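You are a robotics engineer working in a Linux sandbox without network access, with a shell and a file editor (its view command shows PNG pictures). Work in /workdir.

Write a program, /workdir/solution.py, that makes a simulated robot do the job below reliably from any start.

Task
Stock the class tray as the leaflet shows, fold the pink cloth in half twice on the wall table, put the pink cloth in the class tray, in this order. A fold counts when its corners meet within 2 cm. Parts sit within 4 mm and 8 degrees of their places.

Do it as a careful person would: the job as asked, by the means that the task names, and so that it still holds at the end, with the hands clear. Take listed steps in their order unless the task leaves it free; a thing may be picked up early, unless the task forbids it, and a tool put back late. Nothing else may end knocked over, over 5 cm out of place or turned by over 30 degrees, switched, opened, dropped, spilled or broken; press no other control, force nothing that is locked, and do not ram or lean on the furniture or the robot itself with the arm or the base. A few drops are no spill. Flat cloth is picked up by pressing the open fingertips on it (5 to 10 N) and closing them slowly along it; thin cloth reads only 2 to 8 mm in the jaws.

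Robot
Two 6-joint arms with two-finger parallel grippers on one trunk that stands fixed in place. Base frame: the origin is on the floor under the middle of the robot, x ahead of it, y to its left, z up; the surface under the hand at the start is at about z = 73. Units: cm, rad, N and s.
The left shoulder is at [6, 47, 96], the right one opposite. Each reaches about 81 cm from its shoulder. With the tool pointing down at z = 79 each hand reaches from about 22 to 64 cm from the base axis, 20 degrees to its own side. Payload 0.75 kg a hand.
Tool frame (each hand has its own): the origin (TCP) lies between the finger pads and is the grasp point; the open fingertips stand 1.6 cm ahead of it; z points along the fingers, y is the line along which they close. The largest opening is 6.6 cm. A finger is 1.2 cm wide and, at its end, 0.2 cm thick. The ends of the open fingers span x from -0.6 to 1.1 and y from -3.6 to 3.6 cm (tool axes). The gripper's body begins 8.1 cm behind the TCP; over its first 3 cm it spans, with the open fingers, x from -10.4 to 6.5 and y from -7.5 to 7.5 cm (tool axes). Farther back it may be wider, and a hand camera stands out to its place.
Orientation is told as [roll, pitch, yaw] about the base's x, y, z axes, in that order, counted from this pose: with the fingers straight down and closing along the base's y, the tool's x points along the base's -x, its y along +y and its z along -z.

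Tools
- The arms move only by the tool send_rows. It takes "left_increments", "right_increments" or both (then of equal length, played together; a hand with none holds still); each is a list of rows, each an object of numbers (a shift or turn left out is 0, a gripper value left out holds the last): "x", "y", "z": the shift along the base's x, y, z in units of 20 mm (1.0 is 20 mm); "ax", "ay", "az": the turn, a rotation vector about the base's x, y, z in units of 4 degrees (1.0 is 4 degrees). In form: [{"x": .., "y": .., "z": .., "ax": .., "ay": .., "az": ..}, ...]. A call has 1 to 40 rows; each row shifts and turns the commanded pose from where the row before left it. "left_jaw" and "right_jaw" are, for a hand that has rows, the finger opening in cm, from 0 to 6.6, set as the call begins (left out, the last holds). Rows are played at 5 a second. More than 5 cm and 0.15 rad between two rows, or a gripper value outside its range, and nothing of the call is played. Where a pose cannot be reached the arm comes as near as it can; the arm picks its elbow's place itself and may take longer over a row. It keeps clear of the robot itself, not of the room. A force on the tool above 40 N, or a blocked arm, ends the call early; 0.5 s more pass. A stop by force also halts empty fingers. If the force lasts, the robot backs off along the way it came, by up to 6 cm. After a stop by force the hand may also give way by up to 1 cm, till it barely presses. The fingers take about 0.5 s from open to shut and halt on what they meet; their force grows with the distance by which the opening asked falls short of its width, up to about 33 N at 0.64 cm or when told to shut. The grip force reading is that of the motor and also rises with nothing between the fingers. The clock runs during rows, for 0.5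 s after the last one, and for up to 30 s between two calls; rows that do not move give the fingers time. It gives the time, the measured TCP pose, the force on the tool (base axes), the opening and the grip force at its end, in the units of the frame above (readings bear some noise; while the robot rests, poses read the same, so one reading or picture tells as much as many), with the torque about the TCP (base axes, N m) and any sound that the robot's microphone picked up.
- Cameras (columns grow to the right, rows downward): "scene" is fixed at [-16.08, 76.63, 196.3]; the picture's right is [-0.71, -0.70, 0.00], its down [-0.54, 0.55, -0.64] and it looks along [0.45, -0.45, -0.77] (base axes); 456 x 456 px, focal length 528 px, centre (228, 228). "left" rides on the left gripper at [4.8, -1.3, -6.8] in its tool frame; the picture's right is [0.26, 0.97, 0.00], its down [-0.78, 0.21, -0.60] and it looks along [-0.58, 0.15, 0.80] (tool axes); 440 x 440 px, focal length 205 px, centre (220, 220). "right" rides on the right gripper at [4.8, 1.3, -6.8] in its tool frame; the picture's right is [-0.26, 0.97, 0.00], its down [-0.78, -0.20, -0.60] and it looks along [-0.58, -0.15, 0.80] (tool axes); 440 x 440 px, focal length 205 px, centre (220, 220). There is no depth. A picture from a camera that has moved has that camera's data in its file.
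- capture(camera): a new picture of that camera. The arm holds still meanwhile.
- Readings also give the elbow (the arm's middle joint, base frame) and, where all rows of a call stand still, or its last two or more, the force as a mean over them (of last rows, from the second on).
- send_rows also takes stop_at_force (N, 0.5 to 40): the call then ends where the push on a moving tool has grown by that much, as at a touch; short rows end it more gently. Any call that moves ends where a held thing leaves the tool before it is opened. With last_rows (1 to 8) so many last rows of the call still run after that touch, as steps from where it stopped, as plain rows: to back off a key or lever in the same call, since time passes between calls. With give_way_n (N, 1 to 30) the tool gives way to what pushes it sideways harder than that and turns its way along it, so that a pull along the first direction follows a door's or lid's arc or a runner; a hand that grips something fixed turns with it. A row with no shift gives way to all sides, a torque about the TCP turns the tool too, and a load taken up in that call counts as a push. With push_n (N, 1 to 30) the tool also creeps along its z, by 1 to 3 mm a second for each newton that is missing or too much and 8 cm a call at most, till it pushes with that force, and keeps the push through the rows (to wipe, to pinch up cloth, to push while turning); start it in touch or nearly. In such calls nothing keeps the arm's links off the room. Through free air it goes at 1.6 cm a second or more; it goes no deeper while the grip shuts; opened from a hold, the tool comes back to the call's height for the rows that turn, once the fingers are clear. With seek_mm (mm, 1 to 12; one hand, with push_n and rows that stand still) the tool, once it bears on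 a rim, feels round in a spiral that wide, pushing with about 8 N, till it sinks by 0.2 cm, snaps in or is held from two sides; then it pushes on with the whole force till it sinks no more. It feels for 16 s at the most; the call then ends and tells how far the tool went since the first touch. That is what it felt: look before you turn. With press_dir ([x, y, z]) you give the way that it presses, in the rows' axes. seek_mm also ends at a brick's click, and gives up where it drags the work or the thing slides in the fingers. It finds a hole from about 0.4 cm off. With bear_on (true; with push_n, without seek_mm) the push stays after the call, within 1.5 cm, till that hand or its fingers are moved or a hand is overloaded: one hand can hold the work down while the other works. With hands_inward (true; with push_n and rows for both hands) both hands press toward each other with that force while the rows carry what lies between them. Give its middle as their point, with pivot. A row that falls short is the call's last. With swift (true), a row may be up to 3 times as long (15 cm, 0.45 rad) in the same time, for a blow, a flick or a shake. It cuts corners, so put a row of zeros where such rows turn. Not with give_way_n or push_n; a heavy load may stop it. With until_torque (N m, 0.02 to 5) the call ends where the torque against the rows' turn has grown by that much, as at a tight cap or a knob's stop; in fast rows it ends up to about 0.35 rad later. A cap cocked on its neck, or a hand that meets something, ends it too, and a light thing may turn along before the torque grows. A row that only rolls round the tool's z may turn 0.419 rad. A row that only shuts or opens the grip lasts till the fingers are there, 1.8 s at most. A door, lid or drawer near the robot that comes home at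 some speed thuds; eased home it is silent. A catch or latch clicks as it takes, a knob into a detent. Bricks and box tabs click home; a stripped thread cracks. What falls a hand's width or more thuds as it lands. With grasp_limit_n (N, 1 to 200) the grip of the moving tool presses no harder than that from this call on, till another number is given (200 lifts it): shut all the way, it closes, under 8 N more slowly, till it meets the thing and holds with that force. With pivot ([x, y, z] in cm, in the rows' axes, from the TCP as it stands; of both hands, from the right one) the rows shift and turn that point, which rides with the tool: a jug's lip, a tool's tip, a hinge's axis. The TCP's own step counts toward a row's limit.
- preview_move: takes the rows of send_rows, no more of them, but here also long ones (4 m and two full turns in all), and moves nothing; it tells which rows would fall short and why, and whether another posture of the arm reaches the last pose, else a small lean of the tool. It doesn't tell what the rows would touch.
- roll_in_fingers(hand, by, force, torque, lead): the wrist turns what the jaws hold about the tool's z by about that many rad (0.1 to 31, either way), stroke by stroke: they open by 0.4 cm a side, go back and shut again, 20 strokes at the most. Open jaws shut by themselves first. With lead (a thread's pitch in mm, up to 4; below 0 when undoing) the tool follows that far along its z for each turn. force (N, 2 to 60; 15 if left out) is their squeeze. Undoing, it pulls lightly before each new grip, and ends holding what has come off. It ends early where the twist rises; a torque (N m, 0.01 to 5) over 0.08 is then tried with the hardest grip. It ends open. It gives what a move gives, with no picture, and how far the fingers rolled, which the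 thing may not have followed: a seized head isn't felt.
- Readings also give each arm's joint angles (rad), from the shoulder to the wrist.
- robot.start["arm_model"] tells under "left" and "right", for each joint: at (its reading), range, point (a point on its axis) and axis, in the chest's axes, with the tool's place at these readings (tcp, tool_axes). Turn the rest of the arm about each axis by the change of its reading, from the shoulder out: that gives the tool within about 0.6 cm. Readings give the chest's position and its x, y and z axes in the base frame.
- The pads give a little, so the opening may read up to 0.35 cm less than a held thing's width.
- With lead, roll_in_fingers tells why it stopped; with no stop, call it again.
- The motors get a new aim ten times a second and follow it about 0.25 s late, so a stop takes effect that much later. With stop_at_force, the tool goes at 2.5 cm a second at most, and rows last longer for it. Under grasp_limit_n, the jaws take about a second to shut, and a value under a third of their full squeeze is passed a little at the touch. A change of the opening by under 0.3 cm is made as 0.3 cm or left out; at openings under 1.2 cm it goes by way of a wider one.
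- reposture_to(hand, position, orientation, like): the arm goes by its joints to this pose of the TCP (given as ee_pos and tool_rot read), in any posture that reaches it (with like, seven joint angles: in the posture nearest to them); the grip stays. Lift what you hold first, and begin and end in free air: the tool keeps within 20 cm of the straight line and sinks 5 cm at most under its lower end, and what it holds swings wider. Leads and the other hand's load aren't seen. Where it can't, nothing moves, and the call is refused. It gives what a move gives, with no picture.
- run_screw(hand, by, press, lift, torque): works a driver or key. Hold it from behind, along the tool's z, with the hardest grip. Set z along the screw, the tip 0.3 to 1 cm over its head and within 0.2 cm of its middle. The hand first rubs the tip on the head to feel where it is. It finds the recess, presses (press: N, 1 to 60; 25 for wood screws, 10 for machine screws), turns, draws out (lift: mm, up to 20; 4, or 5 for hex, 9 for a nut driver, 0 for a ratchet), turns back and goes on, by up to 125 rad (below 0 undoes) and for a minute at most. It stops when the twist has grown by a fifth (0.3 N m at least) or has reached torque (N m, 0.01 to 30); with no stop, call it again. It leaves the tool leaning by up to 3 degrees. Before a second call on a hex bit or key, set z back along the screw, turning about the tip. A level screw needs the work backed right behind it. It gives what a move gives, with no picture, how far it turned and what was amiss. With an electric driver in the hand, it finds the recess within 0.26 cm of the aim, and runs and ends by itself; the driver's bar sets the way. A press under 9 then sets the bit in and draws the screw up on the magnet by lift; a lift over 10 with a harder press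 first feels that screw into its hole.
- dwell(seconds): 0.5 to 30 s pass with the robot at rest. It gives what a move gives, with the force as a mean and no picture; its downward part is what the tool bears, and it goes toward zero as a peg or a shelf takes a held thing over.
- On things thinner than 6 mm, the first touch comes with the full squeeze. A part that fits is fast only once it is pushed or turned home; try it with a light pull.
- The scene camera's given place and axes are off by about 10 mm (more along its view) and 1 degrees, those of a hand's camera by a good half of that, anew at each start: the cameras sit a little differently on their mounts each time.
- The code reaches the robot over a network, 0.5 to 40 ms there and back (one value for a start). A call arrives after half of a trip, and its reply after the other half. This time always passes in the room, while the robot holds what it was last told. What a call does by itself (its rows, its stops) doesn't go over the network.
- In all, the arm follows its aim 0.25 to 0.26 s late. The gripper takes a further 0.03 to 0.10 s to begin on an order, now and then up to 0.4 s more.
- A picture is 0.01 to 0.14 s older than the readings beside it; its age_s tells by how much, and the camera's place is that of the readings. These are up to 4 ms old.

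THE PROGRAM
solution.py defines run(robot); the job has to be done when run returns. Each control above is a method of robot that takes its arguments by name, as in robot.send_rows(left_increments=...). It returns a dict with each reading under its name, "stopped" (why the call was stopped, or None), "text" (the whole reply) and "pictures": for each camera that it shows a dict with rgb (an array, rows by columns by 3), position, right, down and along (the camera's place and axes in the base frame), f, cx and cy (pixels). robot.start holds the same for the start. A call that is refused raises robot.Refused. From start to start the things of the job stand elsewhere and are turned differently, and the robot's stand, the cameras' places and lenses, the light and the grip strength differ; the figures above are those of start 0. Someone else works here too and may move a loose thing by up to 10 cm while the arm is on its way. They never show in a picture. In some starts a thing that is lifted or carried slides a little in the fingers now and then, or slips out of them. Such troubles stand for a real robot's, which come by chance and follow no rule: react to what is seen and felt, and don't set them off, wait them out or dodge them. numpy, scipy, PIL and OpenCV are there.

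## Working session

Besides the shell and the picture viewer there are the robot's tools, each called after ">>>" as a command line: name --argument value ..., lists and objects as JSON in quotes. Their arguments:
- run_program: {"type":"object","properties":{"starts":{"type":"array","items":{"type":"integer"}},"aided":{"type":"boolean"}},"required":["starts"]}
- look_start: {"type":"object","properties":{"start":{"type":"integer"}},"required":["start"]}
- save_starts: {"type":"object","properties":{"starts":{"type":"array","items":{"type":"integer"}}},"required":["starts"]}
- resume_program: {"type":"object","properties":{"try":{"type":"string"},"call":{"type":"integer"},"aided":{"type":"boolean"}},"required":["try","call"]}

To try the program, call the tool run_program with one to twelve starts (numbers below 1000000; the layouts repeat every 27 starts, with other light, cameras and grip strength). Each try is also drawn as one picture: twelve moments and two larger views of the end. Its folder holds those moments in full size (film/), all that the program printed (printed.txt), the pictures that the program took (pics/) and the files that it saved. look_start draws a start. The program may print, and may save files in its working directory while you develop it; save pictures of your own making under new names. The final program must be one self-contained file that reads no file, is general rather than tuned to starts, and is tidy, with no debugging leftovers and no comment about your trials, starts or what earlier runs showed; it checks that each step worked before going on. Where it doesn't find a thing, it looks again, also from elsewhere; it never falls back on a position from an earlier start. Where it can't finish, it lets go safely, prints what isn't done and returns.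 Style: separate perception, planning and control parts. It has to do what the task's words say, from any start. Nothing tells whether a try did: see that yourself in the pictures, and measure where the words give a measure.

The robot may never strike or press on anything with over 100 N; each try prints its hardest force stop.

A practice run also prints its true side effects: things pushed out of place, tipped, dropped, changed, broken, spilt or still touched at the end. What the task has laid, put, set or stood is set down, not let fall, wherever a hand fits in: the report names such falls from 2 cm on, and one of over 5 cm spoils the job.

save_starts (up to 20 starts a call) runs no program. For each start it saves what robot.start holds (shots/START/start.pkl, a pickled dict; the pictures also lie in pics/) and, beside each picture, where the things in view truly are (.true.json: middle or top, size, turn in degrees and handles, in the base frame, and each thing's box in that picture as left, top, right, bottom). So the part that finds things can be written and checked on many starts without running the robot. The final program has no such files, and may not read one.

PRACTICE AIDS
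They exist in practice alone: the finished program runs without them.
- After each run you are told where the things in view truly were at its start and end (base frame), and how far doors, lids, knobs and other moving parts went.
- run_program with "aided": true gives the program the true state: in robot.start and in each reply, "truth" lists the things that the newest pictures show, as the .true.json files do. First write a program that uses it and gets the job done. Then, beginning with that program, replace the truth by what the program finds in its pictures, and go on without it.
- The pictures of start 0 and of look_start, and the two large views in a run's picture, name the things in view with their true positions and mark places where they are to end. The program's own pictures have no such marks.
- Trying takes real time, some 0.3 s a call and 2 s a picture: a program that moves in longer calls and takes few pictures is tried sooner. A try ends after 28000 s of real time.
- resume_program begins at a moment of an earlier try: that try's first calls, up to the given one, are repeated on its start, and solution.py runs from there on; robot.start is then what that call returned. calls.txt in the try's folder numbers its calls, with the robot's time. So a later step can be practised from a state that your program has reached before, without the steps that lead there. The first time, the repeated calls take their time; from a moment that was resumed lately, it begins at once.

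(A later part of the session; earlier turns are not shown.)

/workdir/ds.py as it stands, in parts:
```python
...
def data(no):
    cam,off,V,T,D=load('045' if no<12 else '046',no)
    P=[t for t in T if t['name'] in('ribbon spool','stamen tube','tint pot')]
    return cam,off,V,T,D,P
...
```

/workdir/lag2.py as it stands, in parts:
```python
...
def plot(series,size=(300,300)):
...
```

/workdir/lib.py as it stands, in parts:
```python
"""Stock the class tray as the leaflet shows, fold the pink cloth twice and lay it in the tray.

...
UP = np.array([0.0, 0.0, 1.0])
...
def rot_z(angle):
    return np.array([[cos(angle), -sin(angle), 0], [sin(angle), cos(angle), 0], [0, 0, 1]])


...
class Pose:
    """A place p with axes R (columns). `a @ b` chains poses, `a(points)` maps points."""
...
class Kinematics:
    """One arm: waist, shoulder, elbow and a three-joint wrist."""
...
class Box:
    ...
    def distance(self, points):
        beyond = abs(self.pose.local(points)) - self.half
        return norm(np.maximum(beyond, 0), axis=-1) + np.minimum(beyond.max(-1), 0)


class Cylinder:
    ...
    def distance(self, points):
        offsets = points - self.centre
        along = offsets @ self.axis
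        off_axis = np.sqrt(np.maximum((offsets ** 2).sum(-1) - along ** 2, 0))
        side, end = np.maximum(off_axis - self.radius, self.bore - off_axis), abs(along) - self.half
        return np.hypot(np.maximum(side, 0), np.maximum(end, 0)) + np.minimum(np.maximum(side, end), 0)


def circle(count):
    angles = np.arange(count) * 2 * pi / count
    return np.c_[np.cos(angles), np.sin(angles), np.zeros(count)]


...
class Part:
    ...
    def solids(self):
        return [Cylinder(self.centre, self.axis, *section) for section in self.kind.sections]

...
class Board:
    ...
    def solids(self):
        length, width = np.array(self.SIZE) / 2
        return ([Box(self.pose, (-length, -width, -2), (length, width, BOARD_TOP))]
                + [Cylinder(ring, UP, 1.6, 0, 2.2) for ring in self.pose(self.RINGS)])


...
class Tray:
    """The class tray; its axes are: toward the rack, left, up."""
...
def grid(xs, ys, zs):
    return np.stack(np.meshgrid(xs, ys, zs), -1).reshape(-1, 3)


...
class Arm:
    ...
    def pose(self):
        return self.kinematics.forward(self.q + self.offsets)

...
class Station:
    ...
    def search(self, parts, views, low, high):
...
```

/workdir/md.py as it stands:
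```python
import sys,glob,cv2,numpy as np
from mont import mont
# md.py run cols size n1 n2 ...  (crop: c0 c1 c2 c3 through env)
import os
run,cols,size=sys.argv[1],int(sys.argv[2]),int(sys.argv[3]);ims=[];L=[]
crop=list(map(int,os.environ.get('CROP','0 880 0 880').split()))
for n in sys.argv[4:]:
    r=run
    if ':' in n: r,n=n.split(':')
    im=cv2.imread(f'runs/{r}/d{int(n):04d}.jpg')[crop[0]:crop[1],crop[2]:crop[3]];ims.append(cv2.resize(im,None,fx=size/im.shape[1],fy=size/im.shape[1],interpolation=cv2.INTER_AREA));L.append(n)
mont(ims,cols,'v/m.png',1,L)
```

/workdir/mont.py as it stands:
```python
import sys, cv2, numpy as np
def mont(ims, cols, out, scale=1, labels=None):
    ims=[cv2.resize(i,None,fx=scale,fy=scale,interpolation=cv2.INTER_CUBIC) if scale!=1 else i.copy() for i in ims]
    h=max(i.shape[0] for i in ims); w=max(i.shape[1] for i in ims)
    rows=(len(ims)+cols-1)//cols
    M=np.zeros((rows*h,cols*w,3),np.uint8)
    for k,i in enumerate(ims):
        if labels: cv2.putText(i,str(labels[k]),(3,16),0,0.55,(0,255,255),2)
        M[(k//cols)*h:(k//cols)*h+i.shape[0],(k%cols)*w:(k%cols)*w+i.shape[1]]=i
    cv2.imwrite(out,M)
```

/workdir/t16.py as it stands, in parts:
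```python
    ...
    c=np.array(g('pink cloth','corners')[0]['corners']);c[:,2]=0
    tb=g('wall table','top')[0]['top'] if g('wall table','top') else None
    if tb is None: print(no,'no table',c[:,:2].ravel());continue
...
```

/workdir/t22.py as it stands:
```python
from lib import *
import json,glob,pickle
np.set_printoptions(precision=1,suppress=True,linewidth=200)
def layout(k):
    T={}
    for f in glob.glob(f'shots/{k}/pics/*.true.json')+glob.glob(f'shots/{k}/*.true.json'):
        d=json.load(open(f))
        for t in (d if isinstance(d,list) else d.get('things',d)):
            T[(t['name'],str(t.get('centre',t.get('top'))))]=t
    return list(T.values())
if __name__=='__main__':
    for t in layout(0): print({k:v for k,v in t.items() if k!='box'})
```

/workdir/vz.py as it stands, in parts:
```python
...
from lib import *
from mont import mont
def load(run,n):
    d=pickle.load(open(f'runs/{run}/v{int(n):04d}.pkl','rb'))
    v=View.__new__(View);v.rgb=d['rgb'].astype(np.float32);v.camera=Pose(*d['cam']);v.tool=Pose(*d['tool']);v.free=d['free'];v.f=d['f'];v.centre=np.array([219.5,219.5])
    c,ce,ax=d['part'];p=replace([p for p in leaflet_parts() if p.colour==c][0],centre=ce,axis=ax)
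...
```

```bash
cd /workdir && ls shots | sort -n | tr '\n' ' '; cat > t23.py <<'E'
from t22 import *
KL,KR=Kinematics('left'),Kinematics('right')
import matplotlib
matplotlib.use('Agg');import matplotlib.pyplot as plt
fig,A=plt.subplots(5,6,figsize=(19,14))
for k in range(27):
    T=layout(k);g=lambda n,key:[t for t in T if t['name']==n and key in t]
    if not g('pink cloth','corners'): print(k,'none');continue
    C=np.array(g('pink cloth','corners')[0]['corners']);tt=g('class tray','centre')[0]
    tb=g('wall table','top');tx=tb[0]['top'][0] if tb else (56 if C[:,0].mean()>47 else 51)
    tray=Tray(Pose([*tt['centre'][:2],73],rot_z(radians(tt['yaw']+90))))
    C=C[np.argsort(np.arctan2(C[:,1]-C[:,1].mean(),C[:,0]-C[:,0].mean()))]
    P=grid(np.arange(tx-23.75+1.3,tx+8,.25),np.arange(-30,30,.25),[73.])
    # distance outside cloth
    d=np.array([cv2.pointPolygonTest(C[:,:2].astype(np.float32),(float(p[0]),float(p[1])),True) for p in P])
    ok=(d<-2.8)&(tray.solids()[0].distance(P+0.3*UP)>3.2)
    dl,dr=norm((P-KL.shoulder)[:,:2],axis=1),norm((P-KR.shoulder)[:,:2],axis=1)
    c=np.where(ok,np.maximum(dl-3,dr),999);i=np.argmin(c)
    print(k,tx,'front gaps',(np.sort(C[:,0])[:2]-(tx-23.75)).round(1),P[i,:2],'dl %.1f dr %.1f'%(dl[i],dr[i]))
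    a=A.ravel()[k];a.fill(-C[:,1],C[:,0],'pink');Q=tray.pose([[-17.5,-11.45,0],[17.5,-11.45,0],[17.5,11.45,0],[-17.5,11.45,0]]);a.fill(-Q[:,1],Q[:,0],'lightblue')
    a.axhline(tx-23.75);a.axhline(tx+11);a.add_patch(plt.Circle((-P[i,1],P[i,0]),2.28,color='g'));a.set_aspect(1);a.set_xlim(-35,40);a.set_ylim(25,78);a.set_title(f'{k} {dl[i]:.0f} {dr[i]:.0f}')
    for t in T:
        if t['name'] in('ribbon spool','stamen tube','tint pot'): a.plot(-t['centre'][1],t['centre'][0],'k.')
plt.tight_layout();plt.savefig('v/m.png',dpi=80)
E
python t23.py
```

```text
0 1 2 3 4 5 6 7 8 9 10 11 12 13 14 15 16 17 18 19 20 21 22 23 24 25 26 27 28 29 30 Traceback (most recent call last):
  File "/workdir/t23.py", line 3, in <module>
    import matplotlib
ModuleNotFoundError: No module named 'matplotlib'
```

```bash
cd /workdir && python - <<'E'
s=open('t23.py').read()
s=s.replace("import matplotlib\nmatplotlib.use('Agg');import matplotlib.pyplot as plt\nfig,A=plt.subplots(5,6,figsize=(19,14))\n","from mont import mont\nims=[];LL=[]\npx=lambda P:np.round(np.c_[(36-np.atleast_2d(P)[:,1])*4,(78-np.atleast_2d(P)[:,0])*4]).astype(np.int32)\n")
i=s.index("    a=A.ravel()")
s=s[:i]+'''    im=np.full((216,320,3),255,np.uint8);cv2.fillPoly(im,[px(C)],(200,170,255));Q=tray.pose([[-17.5,-11.45,0],[17.5,-11.45,0],[17.5,11.45,0],[-17.5,11.45,0]]);cv2.fillPoly(im,[px(Q)],(230,180,120))
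    for x in(tx-23.75,tx+11): cv2.polylines(im,[px([[x,40],[x,-50]])],False,(0,0,0))
    cv2.circle(im,tuple(px(P[i])[0].tolist()),9,(0,160,0),-1)
    for t in T:
        if t['name'] in('ribbon spool','stamen tube','tint pot'): cv2.circle(im,tuple(px(t['centre'])[0].tolist()),5,(0,0,0),-1)
    ims.append(im);LL.append(f'{k} {dl[i]:.0f} {dr[i]:.0f}')
mont(ims,5,'v/m.png',1,LL)
'''
open('t23.py','w').write(s)
E
python t23.py
```

```text
0 56.0 front gaps [2.8 3.1] [33.5 21.8] dl 37.4 dr 74.1
1 56.0 front gaps [4.6 6.2] [33.5 -1.8] dl 56.0 dr 53.0
2 56.0 front gaps [1.6 3.5] [ 33.5 -10.5] dl 63.8 dr 45.7
3 51.1 front gaps [2.6 5.9] [28.7 -1.8] dl 53.8 dr 50.6
4 56.0 front gaps [1.9 2.2] [ 33.5 -11.2] dl 64.4 dr 45.1
5 51 front gaps [5.5 5.5] [28.6 -1.8] dl 53.7 dr 50.6
6 51.0 front gaps [4.4 4.6] [28.6 -1.8] dl 53.7 dr 50.6
7 51.1 front gaps [0.8 1.4] [28.7 -9.5] dl 60.9 dr 43.8
8 51.0 front gaps [2.6 4.4] [ 28.6 -14. ] dl 65.0 dr 40.0
9 56.1 front gaps [0.1 0.4] [ 33.6 -18.2] dl 70.9 dr 39.9
10 56 front gaps [2.8 6.1] [33.5 -1.8] dl 56.0 dr 53.0
11 51.1 front gaps [1.6 4.4] [28.7 -5.2] dl 56.9 dr 47.5
12 51.0 front gaps [1.9 2.6] [ 28.6 -19.5] dl 70.2 dr 35.6
13 51.0 front gaps [1.6 1.9] [28.6 16.8] dl 37.7 dr 67.6
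14 56.0 front gaps [4.5 4.5] [33.5 -1.8] dl 56.0 dr 53.0
15 56 front gaps [2.  5.1] [33.5 -4.8] dl 58.6 dr 50.4
16 56 front gaps [4.5 4.5] [33.5 -1.8] dl 56.0 dr 53.0
17 56.1 front gaps [1.4 4.1] [ 33.6 -15.8] dl 68.6 dr 41.7
18 56.1 front gaps [1.  2.9] [33.6 22.8] dl 36.8 dr 75.0
19 51.0 front gaps [0.2 1.4] [28.6 -7.8] dl 59.2 dr 45.3
20 56 front gaps [0.  5.2] [33.5 10. ] dl 46.1 dr 63.3
21 51.0 front gaps [1.4 4.8] [28.6 -7.8] dl 59.2 dr 45.3
22 51.1 front gaps [3.8 4. ] [28.7 -9. ] dl 60.4 dr 44.2
23 56.1 front gaps [4.5 5. ] [33.6 -1.8] dl 56.0 dr 53.0
24 56.0 front gaps [4.5 4.5] [33.5 -1.8] dl 56.0 dr 53.0
25 51.0 front gaps [4.4 4.6] [28.6 -1.8] dl 53.7 dr 50.6
26 56.1 front gaps [0.  0.9] [ 33.6 -18.8] dl 71.3 dr 39.5
```

View /workdir/v/m.png

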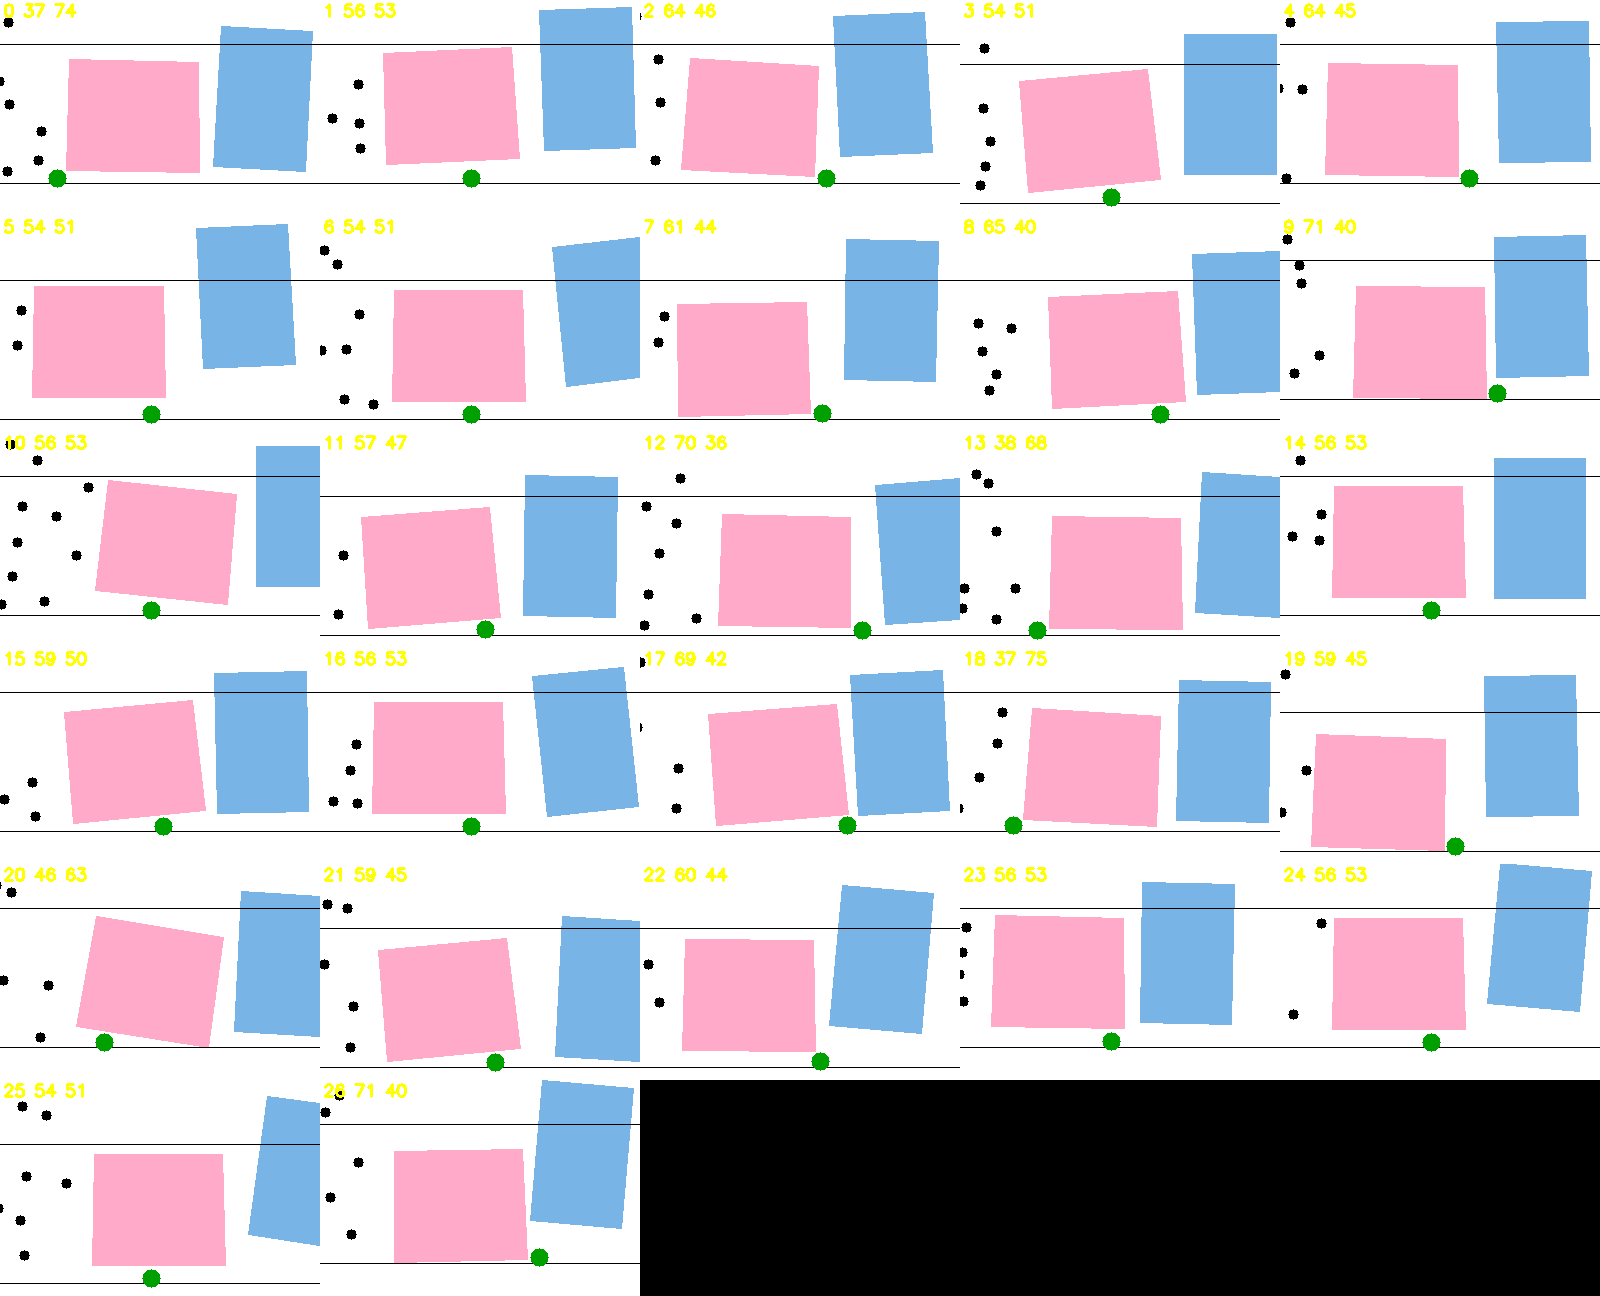

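```bash
cd /workdir && awk '/DONE grey/{f=1} f{print} /DONE black/{exit}' runs/056_start0/out.txt | cut -c1-150 | sed -n 8,75p
```

```text
  547 held [39.11  0.01 78.83] fit 0.72 0.19 [0.63 0.11 3.1 ] t-e [0.09 0.29 0.17] 2
  down [-0.08  0.03  0.16] [ 5.6 -9.7 -0.4]
pick right black tube [38.77  0.28 76.52] [-0. -0.  1.] cost 0.0 lean 30 az 60 open 3.8
  555 sight [38.84  0.76 76.16] fit 0.90 t-e [ 0.06 -0.16  0.34] 0
  557 sight [38.89  0.71 76.19] fit 0.88 t-e [ 0.01 -0.11  0.31] 0
  at [-0.03 -0.09 -0.58]
  width 1.55 5.40 [ 0.13 -0.07 -0.52]
  squeezed 1.49 29.30
  hover black tube [-24.42  21.68  -0.91] lean 1.55 cost 0.0 lean 29 az 18 open 3.8
  565 held [ 60.36 -24.2   84.26] fit 0.78 0.13 [ 1.16 -0.02  2.24] t-e [ 0.14 -0.1  -0.06] 2
    REL tube [-0.05  0.05  0.33] [52.1, -30.0] -97.00 0.74
  hover black tube [-0.57 -0.35  4.68] lean 1.65 cost 0.3 lean 28 az 21 open 3.8
  567 held [ 61.14 -24.27  79.97] fit 0.82 0.08 [ 1.1  -0.06  2.28] t-e [ 0.06 -0.03  0.03] 2
    REL tube [-0.14  0.1   0.39] [52.1, -30.0] -97.00 0.70
  hover black tube [ 0.25 -0.17  0.47] lean 0.62 cost 0.1 lean 27 az 21 open 3.8
    off 0.27
    off 0.18
    off 0.09
    off 0.09
  572 held [ 60.96 -23.94  80.02] fit 0.87 0.02 [ 1.1  -0.05  2.27] t-e [ 0.04 -0.06 -0.02] 2
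    REL tube [-0.18  0.06  0.38] [52.1, -30.0] -97.00 0.70
    off 0.10
  dipped [-0.03 -0.07 -1.35] [-7.3 -4.1  4.1]
  574 held [ 61.62 -23.96  77.98] fit 0.74 0.75 [ 0.55 -0.16  2.78] t-e [-0.62 -0.14  0.22] 3
    REL tube [-0.66 -0.18  0.61] [51.9, -30.1] -96.00 0.70
  PECK tube [ 1.03  0.29 -1.55] blocked [-7.3 -4.1  4.1]
  hover black tube [ 1.03  0.29 -1.55] lean 3.53 cost 0.6 lean 23 az 23 open 3.8
  577 held [ 60.32 -24.17  79.69] fit 0.75 0.14 [ 0.67 -0.12  2.7 ] t-e [-0.52 -0.23  0.21] 7
    REL tube [-0.6  -0.17  0.58] [51.8, -30.2] -96.00 0.72
  hover black tube [-0.43 -0.13  0.18] lean 1.63 cost 0.3 lean 24 az 21 open 3.8
  580 held [ 60.48 -24.18  80.  ] fit 0.71 0.06 [ 0.72 -0.12  2.66] t-e [-0.48 -0.12  0.2 ] 6
    REL tube [-0.59 -0.05  0.55] [51.8, -30.2] -96.00 0.70
  hover black tube [-0.18 -0.2   0.49] lean 0.87 cost 0.2 lean 24 az 21 open 3.8
    off 0.49
    off 0.04
  582 held [ 60.68 -24.04  80.12] fit 0.75 0.11 [ 0.8  -0.11  2.58] t-e [-0.28 -0.16  0.18] 5
    REL tube [-0.4  -0.06  0.57] [51.8, -30.2] -96.00 0.69
    off 0.16
    off 0.11
    off 0.07
    off 0.18
  587 held [ 60.78 -24.05  80.3 ] fit 0.74 0.04 [ 0.82 -0.11  2.55] t-e [-0.28 -0.15  0.1 ] 5
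    REL tube [-0.36 -0.01  0.5 ] [51.8, -30.2] -96.00 0.70
    off 0.20
    off 0.22
    off 0.11
    off 0.05
  591 held [ 60.89 -23.87  80.53] fit 0.70 0.02 [ 0.84 -0.09  2.54] t-e [-0.29 -0.13  0.17] 4
    REL tube [-0.4  -0.03  0.56] [51.8, -30.2] -96.00 0.68
    off 0.08
  dipped [ 0.18  0.23 -0.14] [-11.9  -6.   12.5]
  593 held [ 60.76 -23.9   79.44] fit 0.73 0.13 [ 0.93 -0.09  2.44] t-e [-0.26 -0.1   0.16] 6
    REL tube [-0.35 -0.02  0.53] [51.8, -30.2] -96.00 0.72
  PECK tube [ 0.01  0.14 -0.07] blocked [-11.9  -6.   12.5]
  hover black tube [ 0.01  0.14 -0.07] lean 1.95 cost 0.4 lean 26 az 21 open 3.8
  596 held [ 60.54 -24.25  79.83] fit 0.72 0.03 [ 0.95 -0.08  2.42] t-e [-0.24 -0.15  0.07] 5
    REL tube [-0.34 -0.07  0.45] [51.8, -30.2] -96.00 0.72
  hover black tube [-0.15 -0.22  0.31] lean 1.28 cost 0.2 lean 26 az 21 open 3.8
    off 0.32
    off 0.13
    off 0.04
  599 held [ 60.38 -24.05  79.92] fit 0.83 0.23 [ 1.11 -0.05  2.25] t-e [ 0.02 -0.05 -0.02] 4
    REL tube [-0.1   0.08  0.37] [51.8, -30.2] -96.00 0.68
    off 0.36
    off 0.03
  601 held [ 60.66 -24.    80.09] fit 0.88 0.05 [ 1.14 -0.04  2.22] t-e [ 0.04 -0.   -0.09] 4
    REL tube [-0.06  0.1   0.32] [51.8, -30.2] -96.00 0.71
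    off 0.09
```

```bash
cd /workdir && python md.py 056_start0 3 520 572 574 577 593 599 601; sed -n 150,200p src/d_parts.py; sed -n 278,316p src/d_parts.py
```

```text
    pixels, normals = view.normals(points, tangents, outward)
    seen = view.sees(pixels)
    if seen.sum() < 8:
        return np.zeros((0, 7)), np.zeros(0), np.zeros(0)
    points, pixels, normals, swelling = points[seen], pixels[seen], normals[seen], swelling[seen]
    profiles = view.profiles(pixels, normals, reach)
    steepness = norm(rises(profiles), axis=2) / (profiles.mean((1, 2))[:, None] + 30)
    misses, strength = peaks(steepness, reach)
    slopes = view.slopes(points, normals)
    return (np.c_[slopes, np.cross(points - part.centre, slopes), (slopes * swelling).sum(1)], misses,
            np.clip((strength - 0.03) / 0.08, 0, 1))


def fit_part(part, views, stiffness, reaches=(4, 3, 2, 2)):
    """The part moved onto its edges; `stiffness` holds it back in x, y, z and in turning about them.

    The clear body of a tube or pot looks thinner or thicker with the light, so its width is fitted too.
    """
    start, total = part, np.zeros(7)
    for reach in reaches:
        slopes, misses, weights = (np.concatenate(c) for c in zip(*[part_edges(part, total[6], v, reach) for v in views]))
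        if len(misses) < 12:
            return replace(start, fit=0.0)
        step = robust_step(slopes, misses, weights / len(views), reach / 4, [*stiffness, 12 * reach], -total)
        total += step
        part = replace(start, centre=start.centre + total[:3], axis=rot(total[3:6]) @ start.axis)
    return replace(part, fit=np.mean(weights * np.exp(-0.5 * ((misses - slopes @ step) / 0.8) ** 2)))


def freedom(part):
    """How stiffly a resting part is held to its guess while it is fitted."""
    if not part.upright:
        return [0.5, 0.5, 3, 20, 20, 1]
    return [0.5, 0.5, 3] + [10 if part.kind is SPOOL else 60] * 3


def likeness(tone, part, shade=0.0, spread=0.25):
    """How like the part's a tone is, from 0 to 1; strong colours may come out paler or deeper."""
    hue = np.array(part.tone[1:])
    miss = tone[..., 1:] - hue
    along = miss @ unit(hue)
    squares = (np.maximum((miss ** 2).sum(-1) - along ** 2, 0) / (0.05 + 0.05 * norm(hue)) ** 2
               + (along / (0.05 + 0.2 * norm(hue))) ** 2 + ((tone[..., 0] - part.tone[0] + shade) / spread) ** 2)
    return np.exp(-squares / 8)


def surface_likeness(part, views):
    """How well the surfaces that face the cameras have the part's colour."""
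    kind, values = part.kind, []
    for view in views:
        toward = unit(view.camera.p - part.centre)
                best, best_score = found, score
    return best if best is None or best.upright else with_cap_found(best, nearest_views(views, best.centre, 3))


def refit_part(part, view, radius):
    """A part that should lie within the radius of where it is thought to be, fitted anew in one view."""
    floor = part.centre[2] - (part.kind.half if part.upright else part.kind.radius)
    maps = [m for m in likely_places([view], part.kind, part.centre - radius, part.centre + radius, [floor], not part.upright)
            if m[1] @ part.axis > 0.95 or m[1] @ part.axis < -0.95]
    starts = [part] + [replace(part, centre=guess.centre) for guess in guesses(part, maps)]
    scale = view.f / norm(view.camera.p - part.centre)
    reaches = [max(2, round(reach * scale)) for reach in (0.5, 0.35, 0.25, 0.15, 0, 0)]
    fits = [fit_part(start, [view], freedom(part), reaches) for start in starts]
    fits = [fit for fit in fits if fit.fit > 0.35 and abs(fit.centre[2] - part.centre[2]) < 0.8]
    best = max(fits, key=lambda fit: part_quality(fit, [view]), default=None)
    return best if best and part_quality(best, [view]) > 0.2 else None


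def refit_held(held, view):
    """A part between the fingers, fitted anew; both are in the tool's frame. It may have slid or turned."""
    inner = copy(view)
    inner.camera = view.tool.inverse() @ view.camera
    best = fit_part(held, [inner], [5, 5, 5, 60, 60, 60], (3, 2, 2))
    if best.fit < max(0.55, held.fit - 0.12):
        starts = [held.moved(Pose([0, 0, 0]).turned([0, turn, 0], PAD).shifted(slide * held.axis))
                  for turn in (-0.3, -0.15, 0, 0.15, 0.3) for slide in (0, -0.5, -1.0)]
        slid = max((fit_part(start, [inner], [1.5, 5, 1.5, 40, 10, 40], (6, 4, 3, 2, 2)) for start in starts),
                   key=lambda part: part.fit)
        if slid.fit > best.fit + 0.1:
            return slid
    return best


def with_cap_found(part, views):
    """A lying part, turned end for end if its wider end is then better matched."""
    ends = [fit_part(replace(part, axis=way * part.axis), views, freedom(part), (3, 2, 2)) for way in (1, -1)]
    return max(ends, key=lambda end: end.fit)
```

View /workdir/v/m.png

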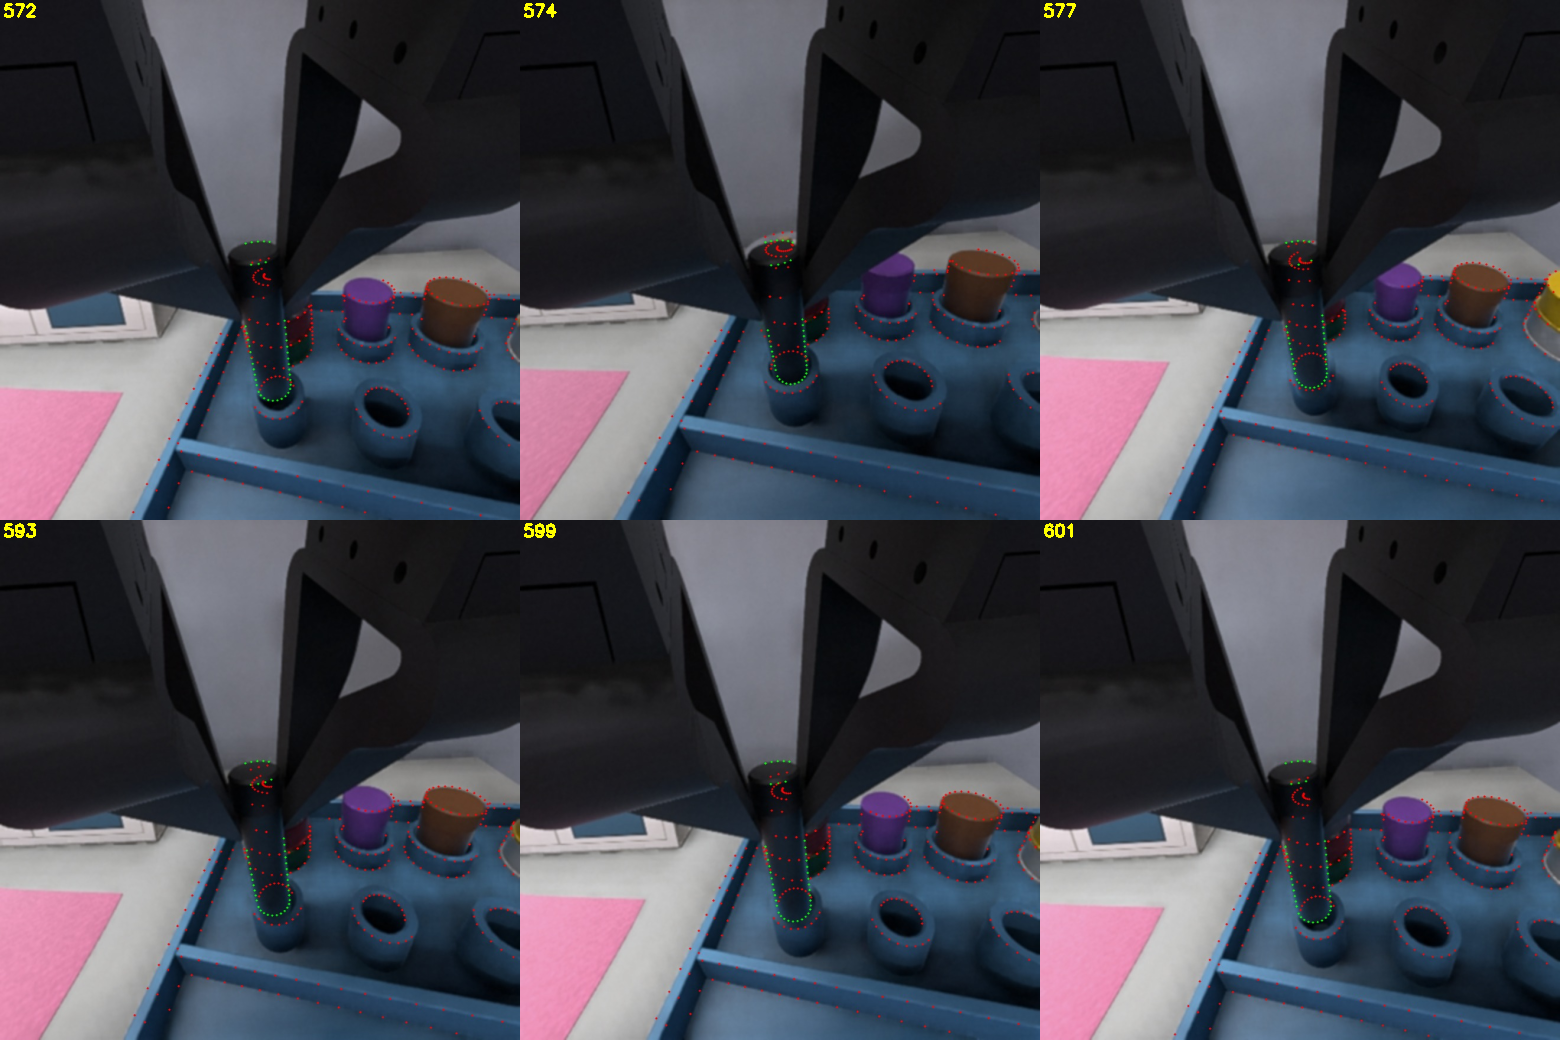

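```bash
cd /workdir && cat > t24.py <<'E'
import sys,re
for run in sys.argv[1:]:
    print('==',run);last=None;L=open(f'runs/{run}/out.txt').read().split('\n');prev=0
    for i,l in enumerate(L):
        m=re.search(r'REL (\w+) \[.*?\] \[(.*?), (.*?)\] (\S+)',l)
        if m:
            t=tuple(map(float,m.groups()[1:]))
            if last and max(abs(t[0]-last[0]),abs(t[1]-last[1]),abs(t[2]-last[2])*.2)>0.25:
                print(m.group(1),last,'->',t);[print('      ',x[:130]) for x in L[prev+1:i] if 'off' not in x]
            last=t;prev=i
E
python t24.py 056_start1 056_start11 | head -70;  python t24.py 056_start0 | head -40; sed -n 1,75p src/b_view.py
```

```text
== 056_start1
pot (57.7, -31.1, -89.0) -> (57.4, -31.1, -89.0)
         dipped [-0.15 -0.01 -0.98] [-4.8 -1.2  4.1]
         158 held [ 71.5 -32.6  76.1] fit 0.60 0.04 [0.96 0.01 1.46] t-e [-0.1 -0.4  0.2] 2
== 056_start11
== 056_start0
spool (53.0, -29.7, -93.0) -> (52.7, -29.9, -94.0)
         hover white spool [-0.04 -0.07 -0.23] lean 4.99 cost 5.6 lean 25 az 34 open 5.4
         298 held [ 65.97 -38.49  80.99] fit 0.65 0.00 [0.31 0.01 1.14] t-e [ 0.13 -0.11 -0.19] 1
spool (52.7, -29.9, -94.0) -> (52.3, -30.0, -95.0)
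         hover white spool [-0.04 -0.05 -0.21] lean 4.62 cost 5.3 lean 25 az 34 open 5.4
         326 held [ 65.37 -38.7   80.92] fit 0.65 0.01 [0.32 0.01 1.13] t-e [ 0.13 -0.2  -0.22] 1
tube (51.8, -30.2, -96.0) -> (51.5, -30.3, -96.0)
         dipped [-0.24 -0.14 -1.46] [-8.7 -3.8  3.6]
         603 held [ 61.29 -24.01  77.79] fit 0.69 0.87 [ 0.54 -0.12  2.84] t-e [-0.69 -0.19  0.31] 5
tube (51.3, -30.4, -96.0) -> (51.0, -30.6, -95.0)
         dipped [-0.09 -0.14 -1.08] [-3.8 -0.9  4.3]
         623 held [ 60.37 -24.32  78.36] fit 0.73 0.28 [ 0.92 -0.1   2.45] t-e [-0.27 -0.08  0.14] 7
tube (51.0, -30.6, -95.0) -> (50.7, -30.7, -95.0)
         PECK tube [ 0.49  0.05 -1.04] blocked [-3.8 -0.9  4.3]
         hover black tube [ 0.49  0.05 -1.04] lean 3.10 cost 0.6 lean 27 az 20 open 3.8
         626 held [ 59.25 -24.45  79.71] fit 0.71 0.09 [ 0.99 -0.09  2.39] t-e [-0.15 -0.15  0.09] 5
tube (49.8, -31.3, -94.0) -> (49.4, -31.6, -94.0)
         PECK tube [ 0.51 -0.02 -1.39] blocked [-7.8 -2.2  4.2]
         717 held [38.72  0.12 78.52] fit 0.95 0.30 [ 1.21 -0.01  2.17] t-e [-0.02 -0.02  0.28] 4
         down [ 0.37 -0.06 -0.26] [ -5.2 -10.    3.2]
       pick right black tube [39.19  0.18 76.52] [0. 0. 1.] cost 0.0 lean 30 az 50 open 3.8
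         724 sight [39.08  0.11 76.2 ] fit 0.87 t-e [ 0.02 -0.01  0.3 ] 0
         726 sight [39.06  0.11 76.21] fit 0.86 t-e [ 0.04 -0.01  0.29] 0
         at [ 0.08 -0.1  -0.25]
         width 1.71 8.30 [ 0.19 -0.1  -0.17]
         squeezed 1.67 29.00
         hover black tube [-20.72  23.31  -1.53] lean 1.36 cost 0.0 lean 28 az 20 open 3.8
         734 held [ 57.92 -25.05  84.53] fit 0.77 0.23 [1.37 0.18 2.51] t-e [ 0.18 -0.05 -0.03] 5
tube (49.3, -31.6, -94.0) -> (49.0, -31.7, -94.0)
         PECK tube [ 0.73  0.38 -1.7 ] blocked [-6.8 -3.7  3.9]
         hover orange tube [ 0.73  0.38 -1.7 ] lean 5.55 cost 1.0 lean 22 az 32 open 3.8
         795 held [ 57.33 -29.91  79.6 ] fit 0.74 0.09 [ 0.99 -0.05  3.07] t-e [-0.33 -0.39  0.2 ] 6
tube (49.0, -31.7, -94.0) -> (48.7, -31.8, -94.0)
         PECK tube [ 0.82  0.43 -1.56] blocked [-7.3 -3.1  3.4]
         hover orange tube [ 0.82  0.43 -1.56] lean 5.48 cost 1.0 lean 18 az 33 open 3.8
         810 held [ 56.62 -29.98  79.61] fit 0.68 0.08 [ 0.75 -0.11  3.22] t-e [-0.42 -0.32  0.29] 5
# ======================================================================================
# Perception: pictures, edges and the hand cameras
# ======================================================================================

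class View:
    """A picture with the camera's pose (axes: right, down, along) and the pixels that can be used."""

    def __init__(self, picture, gains=1.0):
        self.rgb = cv2.GaussianBlur(picture["rgb"].astype(np.float32), (0, 0), 0.7) * np.float32(gains)
        self.camera = Pose(picture["position"], np.c_[picture["right"], picture["down"], picture["along"]])
        self.f = picture["f"]
        self.centre = np.array([picture["cx"], picture["cy"]]) - 0.5
        self.free = np.zeros(self.rgb.shape[:2], np.uint8)
        self.free[3:-3, 3:-3] = 1
        self.q = self.tool = None

    def project(self, points):
        local = self.camera.local(points)
        return local[..., :2] / np.maximum(local[..., 2:], 0.05) * self.f + self.centre

    def rays(self, pixels):
        flat = (np.asarray(pixels, float) - self.centre) / self.f
        return np.concatenate([flat, np.ones_like(flat[..., :1])], -1) @ self.camera.R.T

    def on_level(self, pixels, z):
        rays = self.rays(pixels)
        return self.camera.p + rays * ((z - self.camera.p[2]) / np.minimum(rays[..., 2:], -0.02))

    def sample(self, pixels, image=None, method=cv2.INTER_LINEAR):
        image = self.rgb if image is None else image
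        grid = np.clip(pixels, -9, 999).astype(np.float32)
        if grid.size == 0:
            return np.zeros(grid.shape[:-1] + image.shape[2:], image.dtype)
        values = cv2.remap(image, grid.reshape(-1, grid.shape[-2], 2), None, method, borderMode=cv2.BORDER_REPLICATE)
        return values.reshape(grid.shape[:-1] + image.shape[2:])

    def sees(self, pixels):
        return self.sample(pixels, self.free, cv2.INTER_NEAREST) > 0

    def hide(self, points):
        """Leave out the pixels within the outline of these points."""
        if self.camera.local(points)[:, 2].min() > 0.5:
            cv2.fillConvexPoly(self.free, cv2.convexHull(self.project(points).astype(np.int32)), 0)

    def without(self, parts):
        view = copy(self)
        view.free = self.free.copy()
        for part in parts:
            view.hide(part.hull(0.25))
        return view

    def normals(self, points, tangents, toward):
        """Pixels of edge points and the edges' normals in the picture, on the side of `toward`."""
        pixels = self.project(points)
        along = unit(self.project(points + 0.01 * tangents) - pixels)
        normals = np.c_[-along[:, 1], along[:, 0]]
        side = ((self.project(points + 0.01 * toward) - pixels) * normals).sum(1, keepdims=True)
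        return pixels, np.where(side < 0, -normals, normals)

    def profiles(self, pixels, normals, reach, image=None):
        """The picture along each normal, at half-pixel steps from -reach - 1 to reach + 1."""
        steps = np.arange(-reach - 1, reach + 1.01, 0.5)
        line = pixels[:, None] + normals[:, None] * steps[:, None]
        beside = (normals[:, ::-1] * [-1, 1])[:, None]
        return sum(self.sample(line + k * beside, image) for k in (-1, 0, 1)) / 3

    def slopes(self, points, normals):
        """How many pixels each point moves along its normal for each cm that it shifts."""
        local = self.camera.local(points)
        depth = np.maximum(local[:, 2:], 0.5)
        inward = -(normals * local[:, :2]).sum(1, keepdims=True) / depth
        return np.c_[normals, inward] * self.f / depth @ self.camera.R.T


def rises(profiles):
```

```bash
cd /workdir && awk '/DONE green/{f=1} f{print} /DONE white/{exit}' runs/056_start0/out.txt | grep -v -E "REL|off " | cut -c1-150 | head -75
```

```text
DONE green spool 181 209.10 [[[35.0, -13.7, 73.1], [62.6, -13.5, 73.1], [63.2, 18.7, 73.1], [35.4, 19.5, 73.1]]]
pick left white spool [47.96 50.94 74.34] [-0.    0.11  0.99] cost 0.5 lean 14 az -3 open 6.6
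  183 sight [47.96 50.9  74.28] fit 0.65 t-e [ 0.14  0.2  -0.08] 8
  185 sight [47.9  50.84 74.31] fit 0.63 t-e [ 0.2   0.26 -0.11] 8
  at [-0.05  0.03 -0.09]
  width 4.50 7.10 [-0.01 -0.03 -0.08]
STOP 189 stopped in row 3 (left hand): the held thing left the tool; the commanded pose is now the measured one
  squeezed 0.00 26.10
TROUBLE 192 white spool the white spool slipped out of the fingers
  searched white spool [39.38  0.18 84.85] None
  searched white spool [44.  -5.2 73. ] None
  searched white spool [44.  14.8 73. ] None
  searched white spool [66.  -5.2 73. ] None
  searched white spool [66.  14.8 73. ] None
  searched white spool [ 44.  -30.2  73. ] None
  searched white spool [44.  39.8 73. ] [48.09 50.76 74.38]
pick left white spool [48.09 50.76 74.38] [-0.01  0.12  0.99] cost 0.5 lean 8 az 68 open 6.6
  257 sight [48.1  50.66 74.29] fit 0.66 t-e [ 0.2   0.24 -0.09] 9
  259 sight [48.15 50.67 74.28] fit 0.63 t-e [ 0.15  0.23 -0.08] 9
  at [-0.22 -0.01 -0.08]
  width 4.43 9.30 [-0.2   0.06 -0.12]
  squeezed 4.37 31.30
  268 held [39.02  0.06 76.65] fit 0.61 0.18 [ 0.14 -0.02  1.05] t-e [0.28 0.24 0.05] 2
  down [-0.06  0.09  0.16] [ 6.1 -7.9 -1.7]
pick right white spool [38.79  0.33 74.02] [0. 0. 1.] cost 4.0 lean 25 az 60 open 6.6
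  275 sight [38.94  0.56 73.86] fit 0.66 t-e [ 0.06 -0.06  0.14] 0
  277 sight [38.95  0.5  73.82] fit 0.66 t-e [0.05 0.   0.18] 0
  at [-0.   -0.11 -0.63]
  width 4.37 5.50 [ 0.35  0.05 -0.45]
  squeezed 4.28 31.90
  hover white spool [-28.35  36.69  -4.61] lean 2.48 cost 4.4 lean 25 az 37 open 5.4
  285 held [ 65.85 -38.1   81.21] fit 0.62 0.28 [ 0.32 -0.    1.13] t-e [ 0.15 -0.2  -0.21] 1
  hover white spool [-0.05 -0.11  0.34] lean 1.11 cost 4.9 lean 25 az 36 open 5.4
  290 held [ 66.12 -38.14  80.85] fit 0.64 0.01 [0.32 0.01 1.14] t-e [ 0.08 -0.16 -0.15] 3
  295 held [ 65.86 -38.05  80.6 ] fit 0.66 0.01 [0.31 0.01 1.14] t-e [ 0.14 -0.15 -0.2 ] 5
  hover white spool [-0.04 -0.07 -0.23] lean 4.99 cost 5.6 lean 25 az 34 open 5.4
  298 held [ 65.97 -38.49  80.99] fit 0.65 0.00 [0.31 0.01 1.14] t-e [ 0.13 -0.11 -0.19] 1
  hover white spool [0.5  0.01 0.19] lean 0.87 cost 4.6 lean 25 az 34 open 5.4
  301 held [ 65.39 -38.87  80.88] fit 0.65 0.01 [0.32 0.01 1.13] t-e [ 0.11 -0.13 -0.18] 1
  hover white spool [-0.08 -0.39  0.05] lean 0.81 cost 4.6 lean 25 az 34 open 5.4
  304 held [ 65.35 -38.72  81.05] fit 0.65 0.00 [0.32 0.01 1.13] t-e [ 0.15 -0.18 -0.15] 1
  hover white spool [-0.11 -0.24  0.22] lean 1.03 cost 4.6 lean 25 az 34 open 5.4
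  307 held [ 65.33 -38.81  81.03] fit 0.64 0.00 [0.32 0.01 1.13] t-e [ 0.17 -0.19 -0.13] 1
  hover white spool [-0.1  -0.34  0.25] lean 0.97 cost 4.6 lean 25 az 34 open 5.4
  310 held [ 65.23 -38.89  80.91] fit 0.64 0.00 [0.32 0.01 1.13] t-e [ 0.17 -0.11 -0.21] 1
  hover white spool [-0.26 -0.44  0.09] lean 0.69 cost 4.6 lean 25 az 34 open 5.4
  313 held [ 65.48 -38.9   81.15] fit 0.65 0.00 [0.32 0.01 1.13] t-e [ 0.12 -0.2  -0.15] 1
  hover white spool [ 0.06 -0.45  0.33] lean 0.86 cost 4.6 lean 25 az 34 open 5.4
  318 held [ 65.65 -38.55  80.92] fit 0.65 0.00 [0.32 0.01 1.14] t-e [ 0.15 -0.15 -0.22] 3
  323 held [ 65.48 -38.52  80.63] fit 0.67 0.00 [0.31 0.01 1.14] t-e [ 0.12 -0.08 -0.13] 5
  hover white spool [-0.04 -0.05 -0.21] lean 4.62 cost 5.3 lean 25 az 34 open 5.4
  326 held [ 65.37 -38.7   80.92] fit 0.65 0.01 [0.32 0.01 1.13] t-e [ 0.13 -0.2  -0.22] 1
  hover white spool [0.32 0.05 0.11] lean 0.67 cost 4.5 lean 25 az 34 open 5.4
  329 held [ 65.13 -38.83  81.07] fit 0.64 0.00 [0.32 0.01 1.13] t-e [ 0.17 -0.17 -0.17] 1
  hover white spool [ 0.12 -0.09  0.28] lean 0.44 cost 4.5 lean 25 az 34 open 5.4
  332 held [ 65.19 -38.9   81.16] fit 0.64 0.01 [0.32 0.01 1.14] t-e [ 0.11 -0.2  -0.16] 1
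  hover white spool [ 0.15 -0.17  0.39] lean 0.62 cost 4.5 lean 25 az 34 open 5.4
  337 held [ 65.1  -38.74  80.83] fit 0.65 0.00 [0.32 0.01 1.13] t-e [ 0.1  -0.16 -0.13] 2
  342 held [ 65.12 -38.7   80.84] fit 0.65 0.00 [0.32 0.01 1.13] t-e [ 0.18 -0.2  -0.14] 4
  347 held [ 64.81 -38.81  80.61] fit 0.66 0.01 [0.32 0.01 1.14] t-e [ 0.09 -0.09 -0.21] 6
  352 held [ 64.67 -38.91  80.47] fit 0.68 0.00 [0.32 0.01 1.14] t-e [ 0.13 -0.19 -0.17] 8
  hover white spool [-0.06 -0.08 -0.3 ] lean 7.38 cost 5.7 lean 25 az 34 open 5.4
  355 held [ 65.06 -39.3   81.19] fit 0.65 0.00 [0.31 0.01 1.14] t-e [ 0.14 -0.2  -0.19] 1
  hover white spool [ 0.61 -0.04  0.4 ] lean 0.77 cost 4.5 lean 25 az 34 open 5.4
  360 held [ 64.82 -39.24  81.26] fit 0.65 0.01 [0.32 0.01 1.14] t-e [ 0.18 -0.16 -0.16] 3
  365 held [ 64.72 -39.26  81.1 ] fit 0.65 0.00 [0.32 0.01 1.14] t-e [ 0.18 -0.14 -0.2 ] 5
  370 held [ 64.77 -39.4   80.96] fit 0.66 0.00 [0.32 0.01 1.14] t-e [ 0.13 -0.1  -0.16] 7
  375 held [ 64.71 -39.28  80.92] fit 0.67 0.01 [0.31 0.01 1.14] t-e [ 0.09 -0.12 -0.12] 9
  hover white spool [ 0.24 -0.18  0.07] lean 8.71 cost 5.9 lean 25 az 34 open 5.4
  378 held [ 64.74 -39.51  81.49] fit 0.65 0.00 [0.31 0.01 1.14] t-e [ 0.16 -0.19 -0.19] 1
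  hover white spool [ 0.4  -0.26  0.73] lean 0.85 cost 4.5 lean 25 az 34 open 5.4
  383 held [ 64.58 -39.09  81.19] fit 0.65 0.01 [0.32 0.01 1.14] t-e [ 0.12 -0.11 -0.19] 2
  dipped [-0.14 -0.05 -1.46] [-9.6 -2.   3.6]
  385 held [ 64.26 -39.23  79.35] fit 0.65 0.00 [0.32 0.01 1.14] t-e [ 0.14 -0.17 -0.15] 2
  PECK spool [-0.06  0.01 -1.52] IN [-9.6 -2.   3.6]
```

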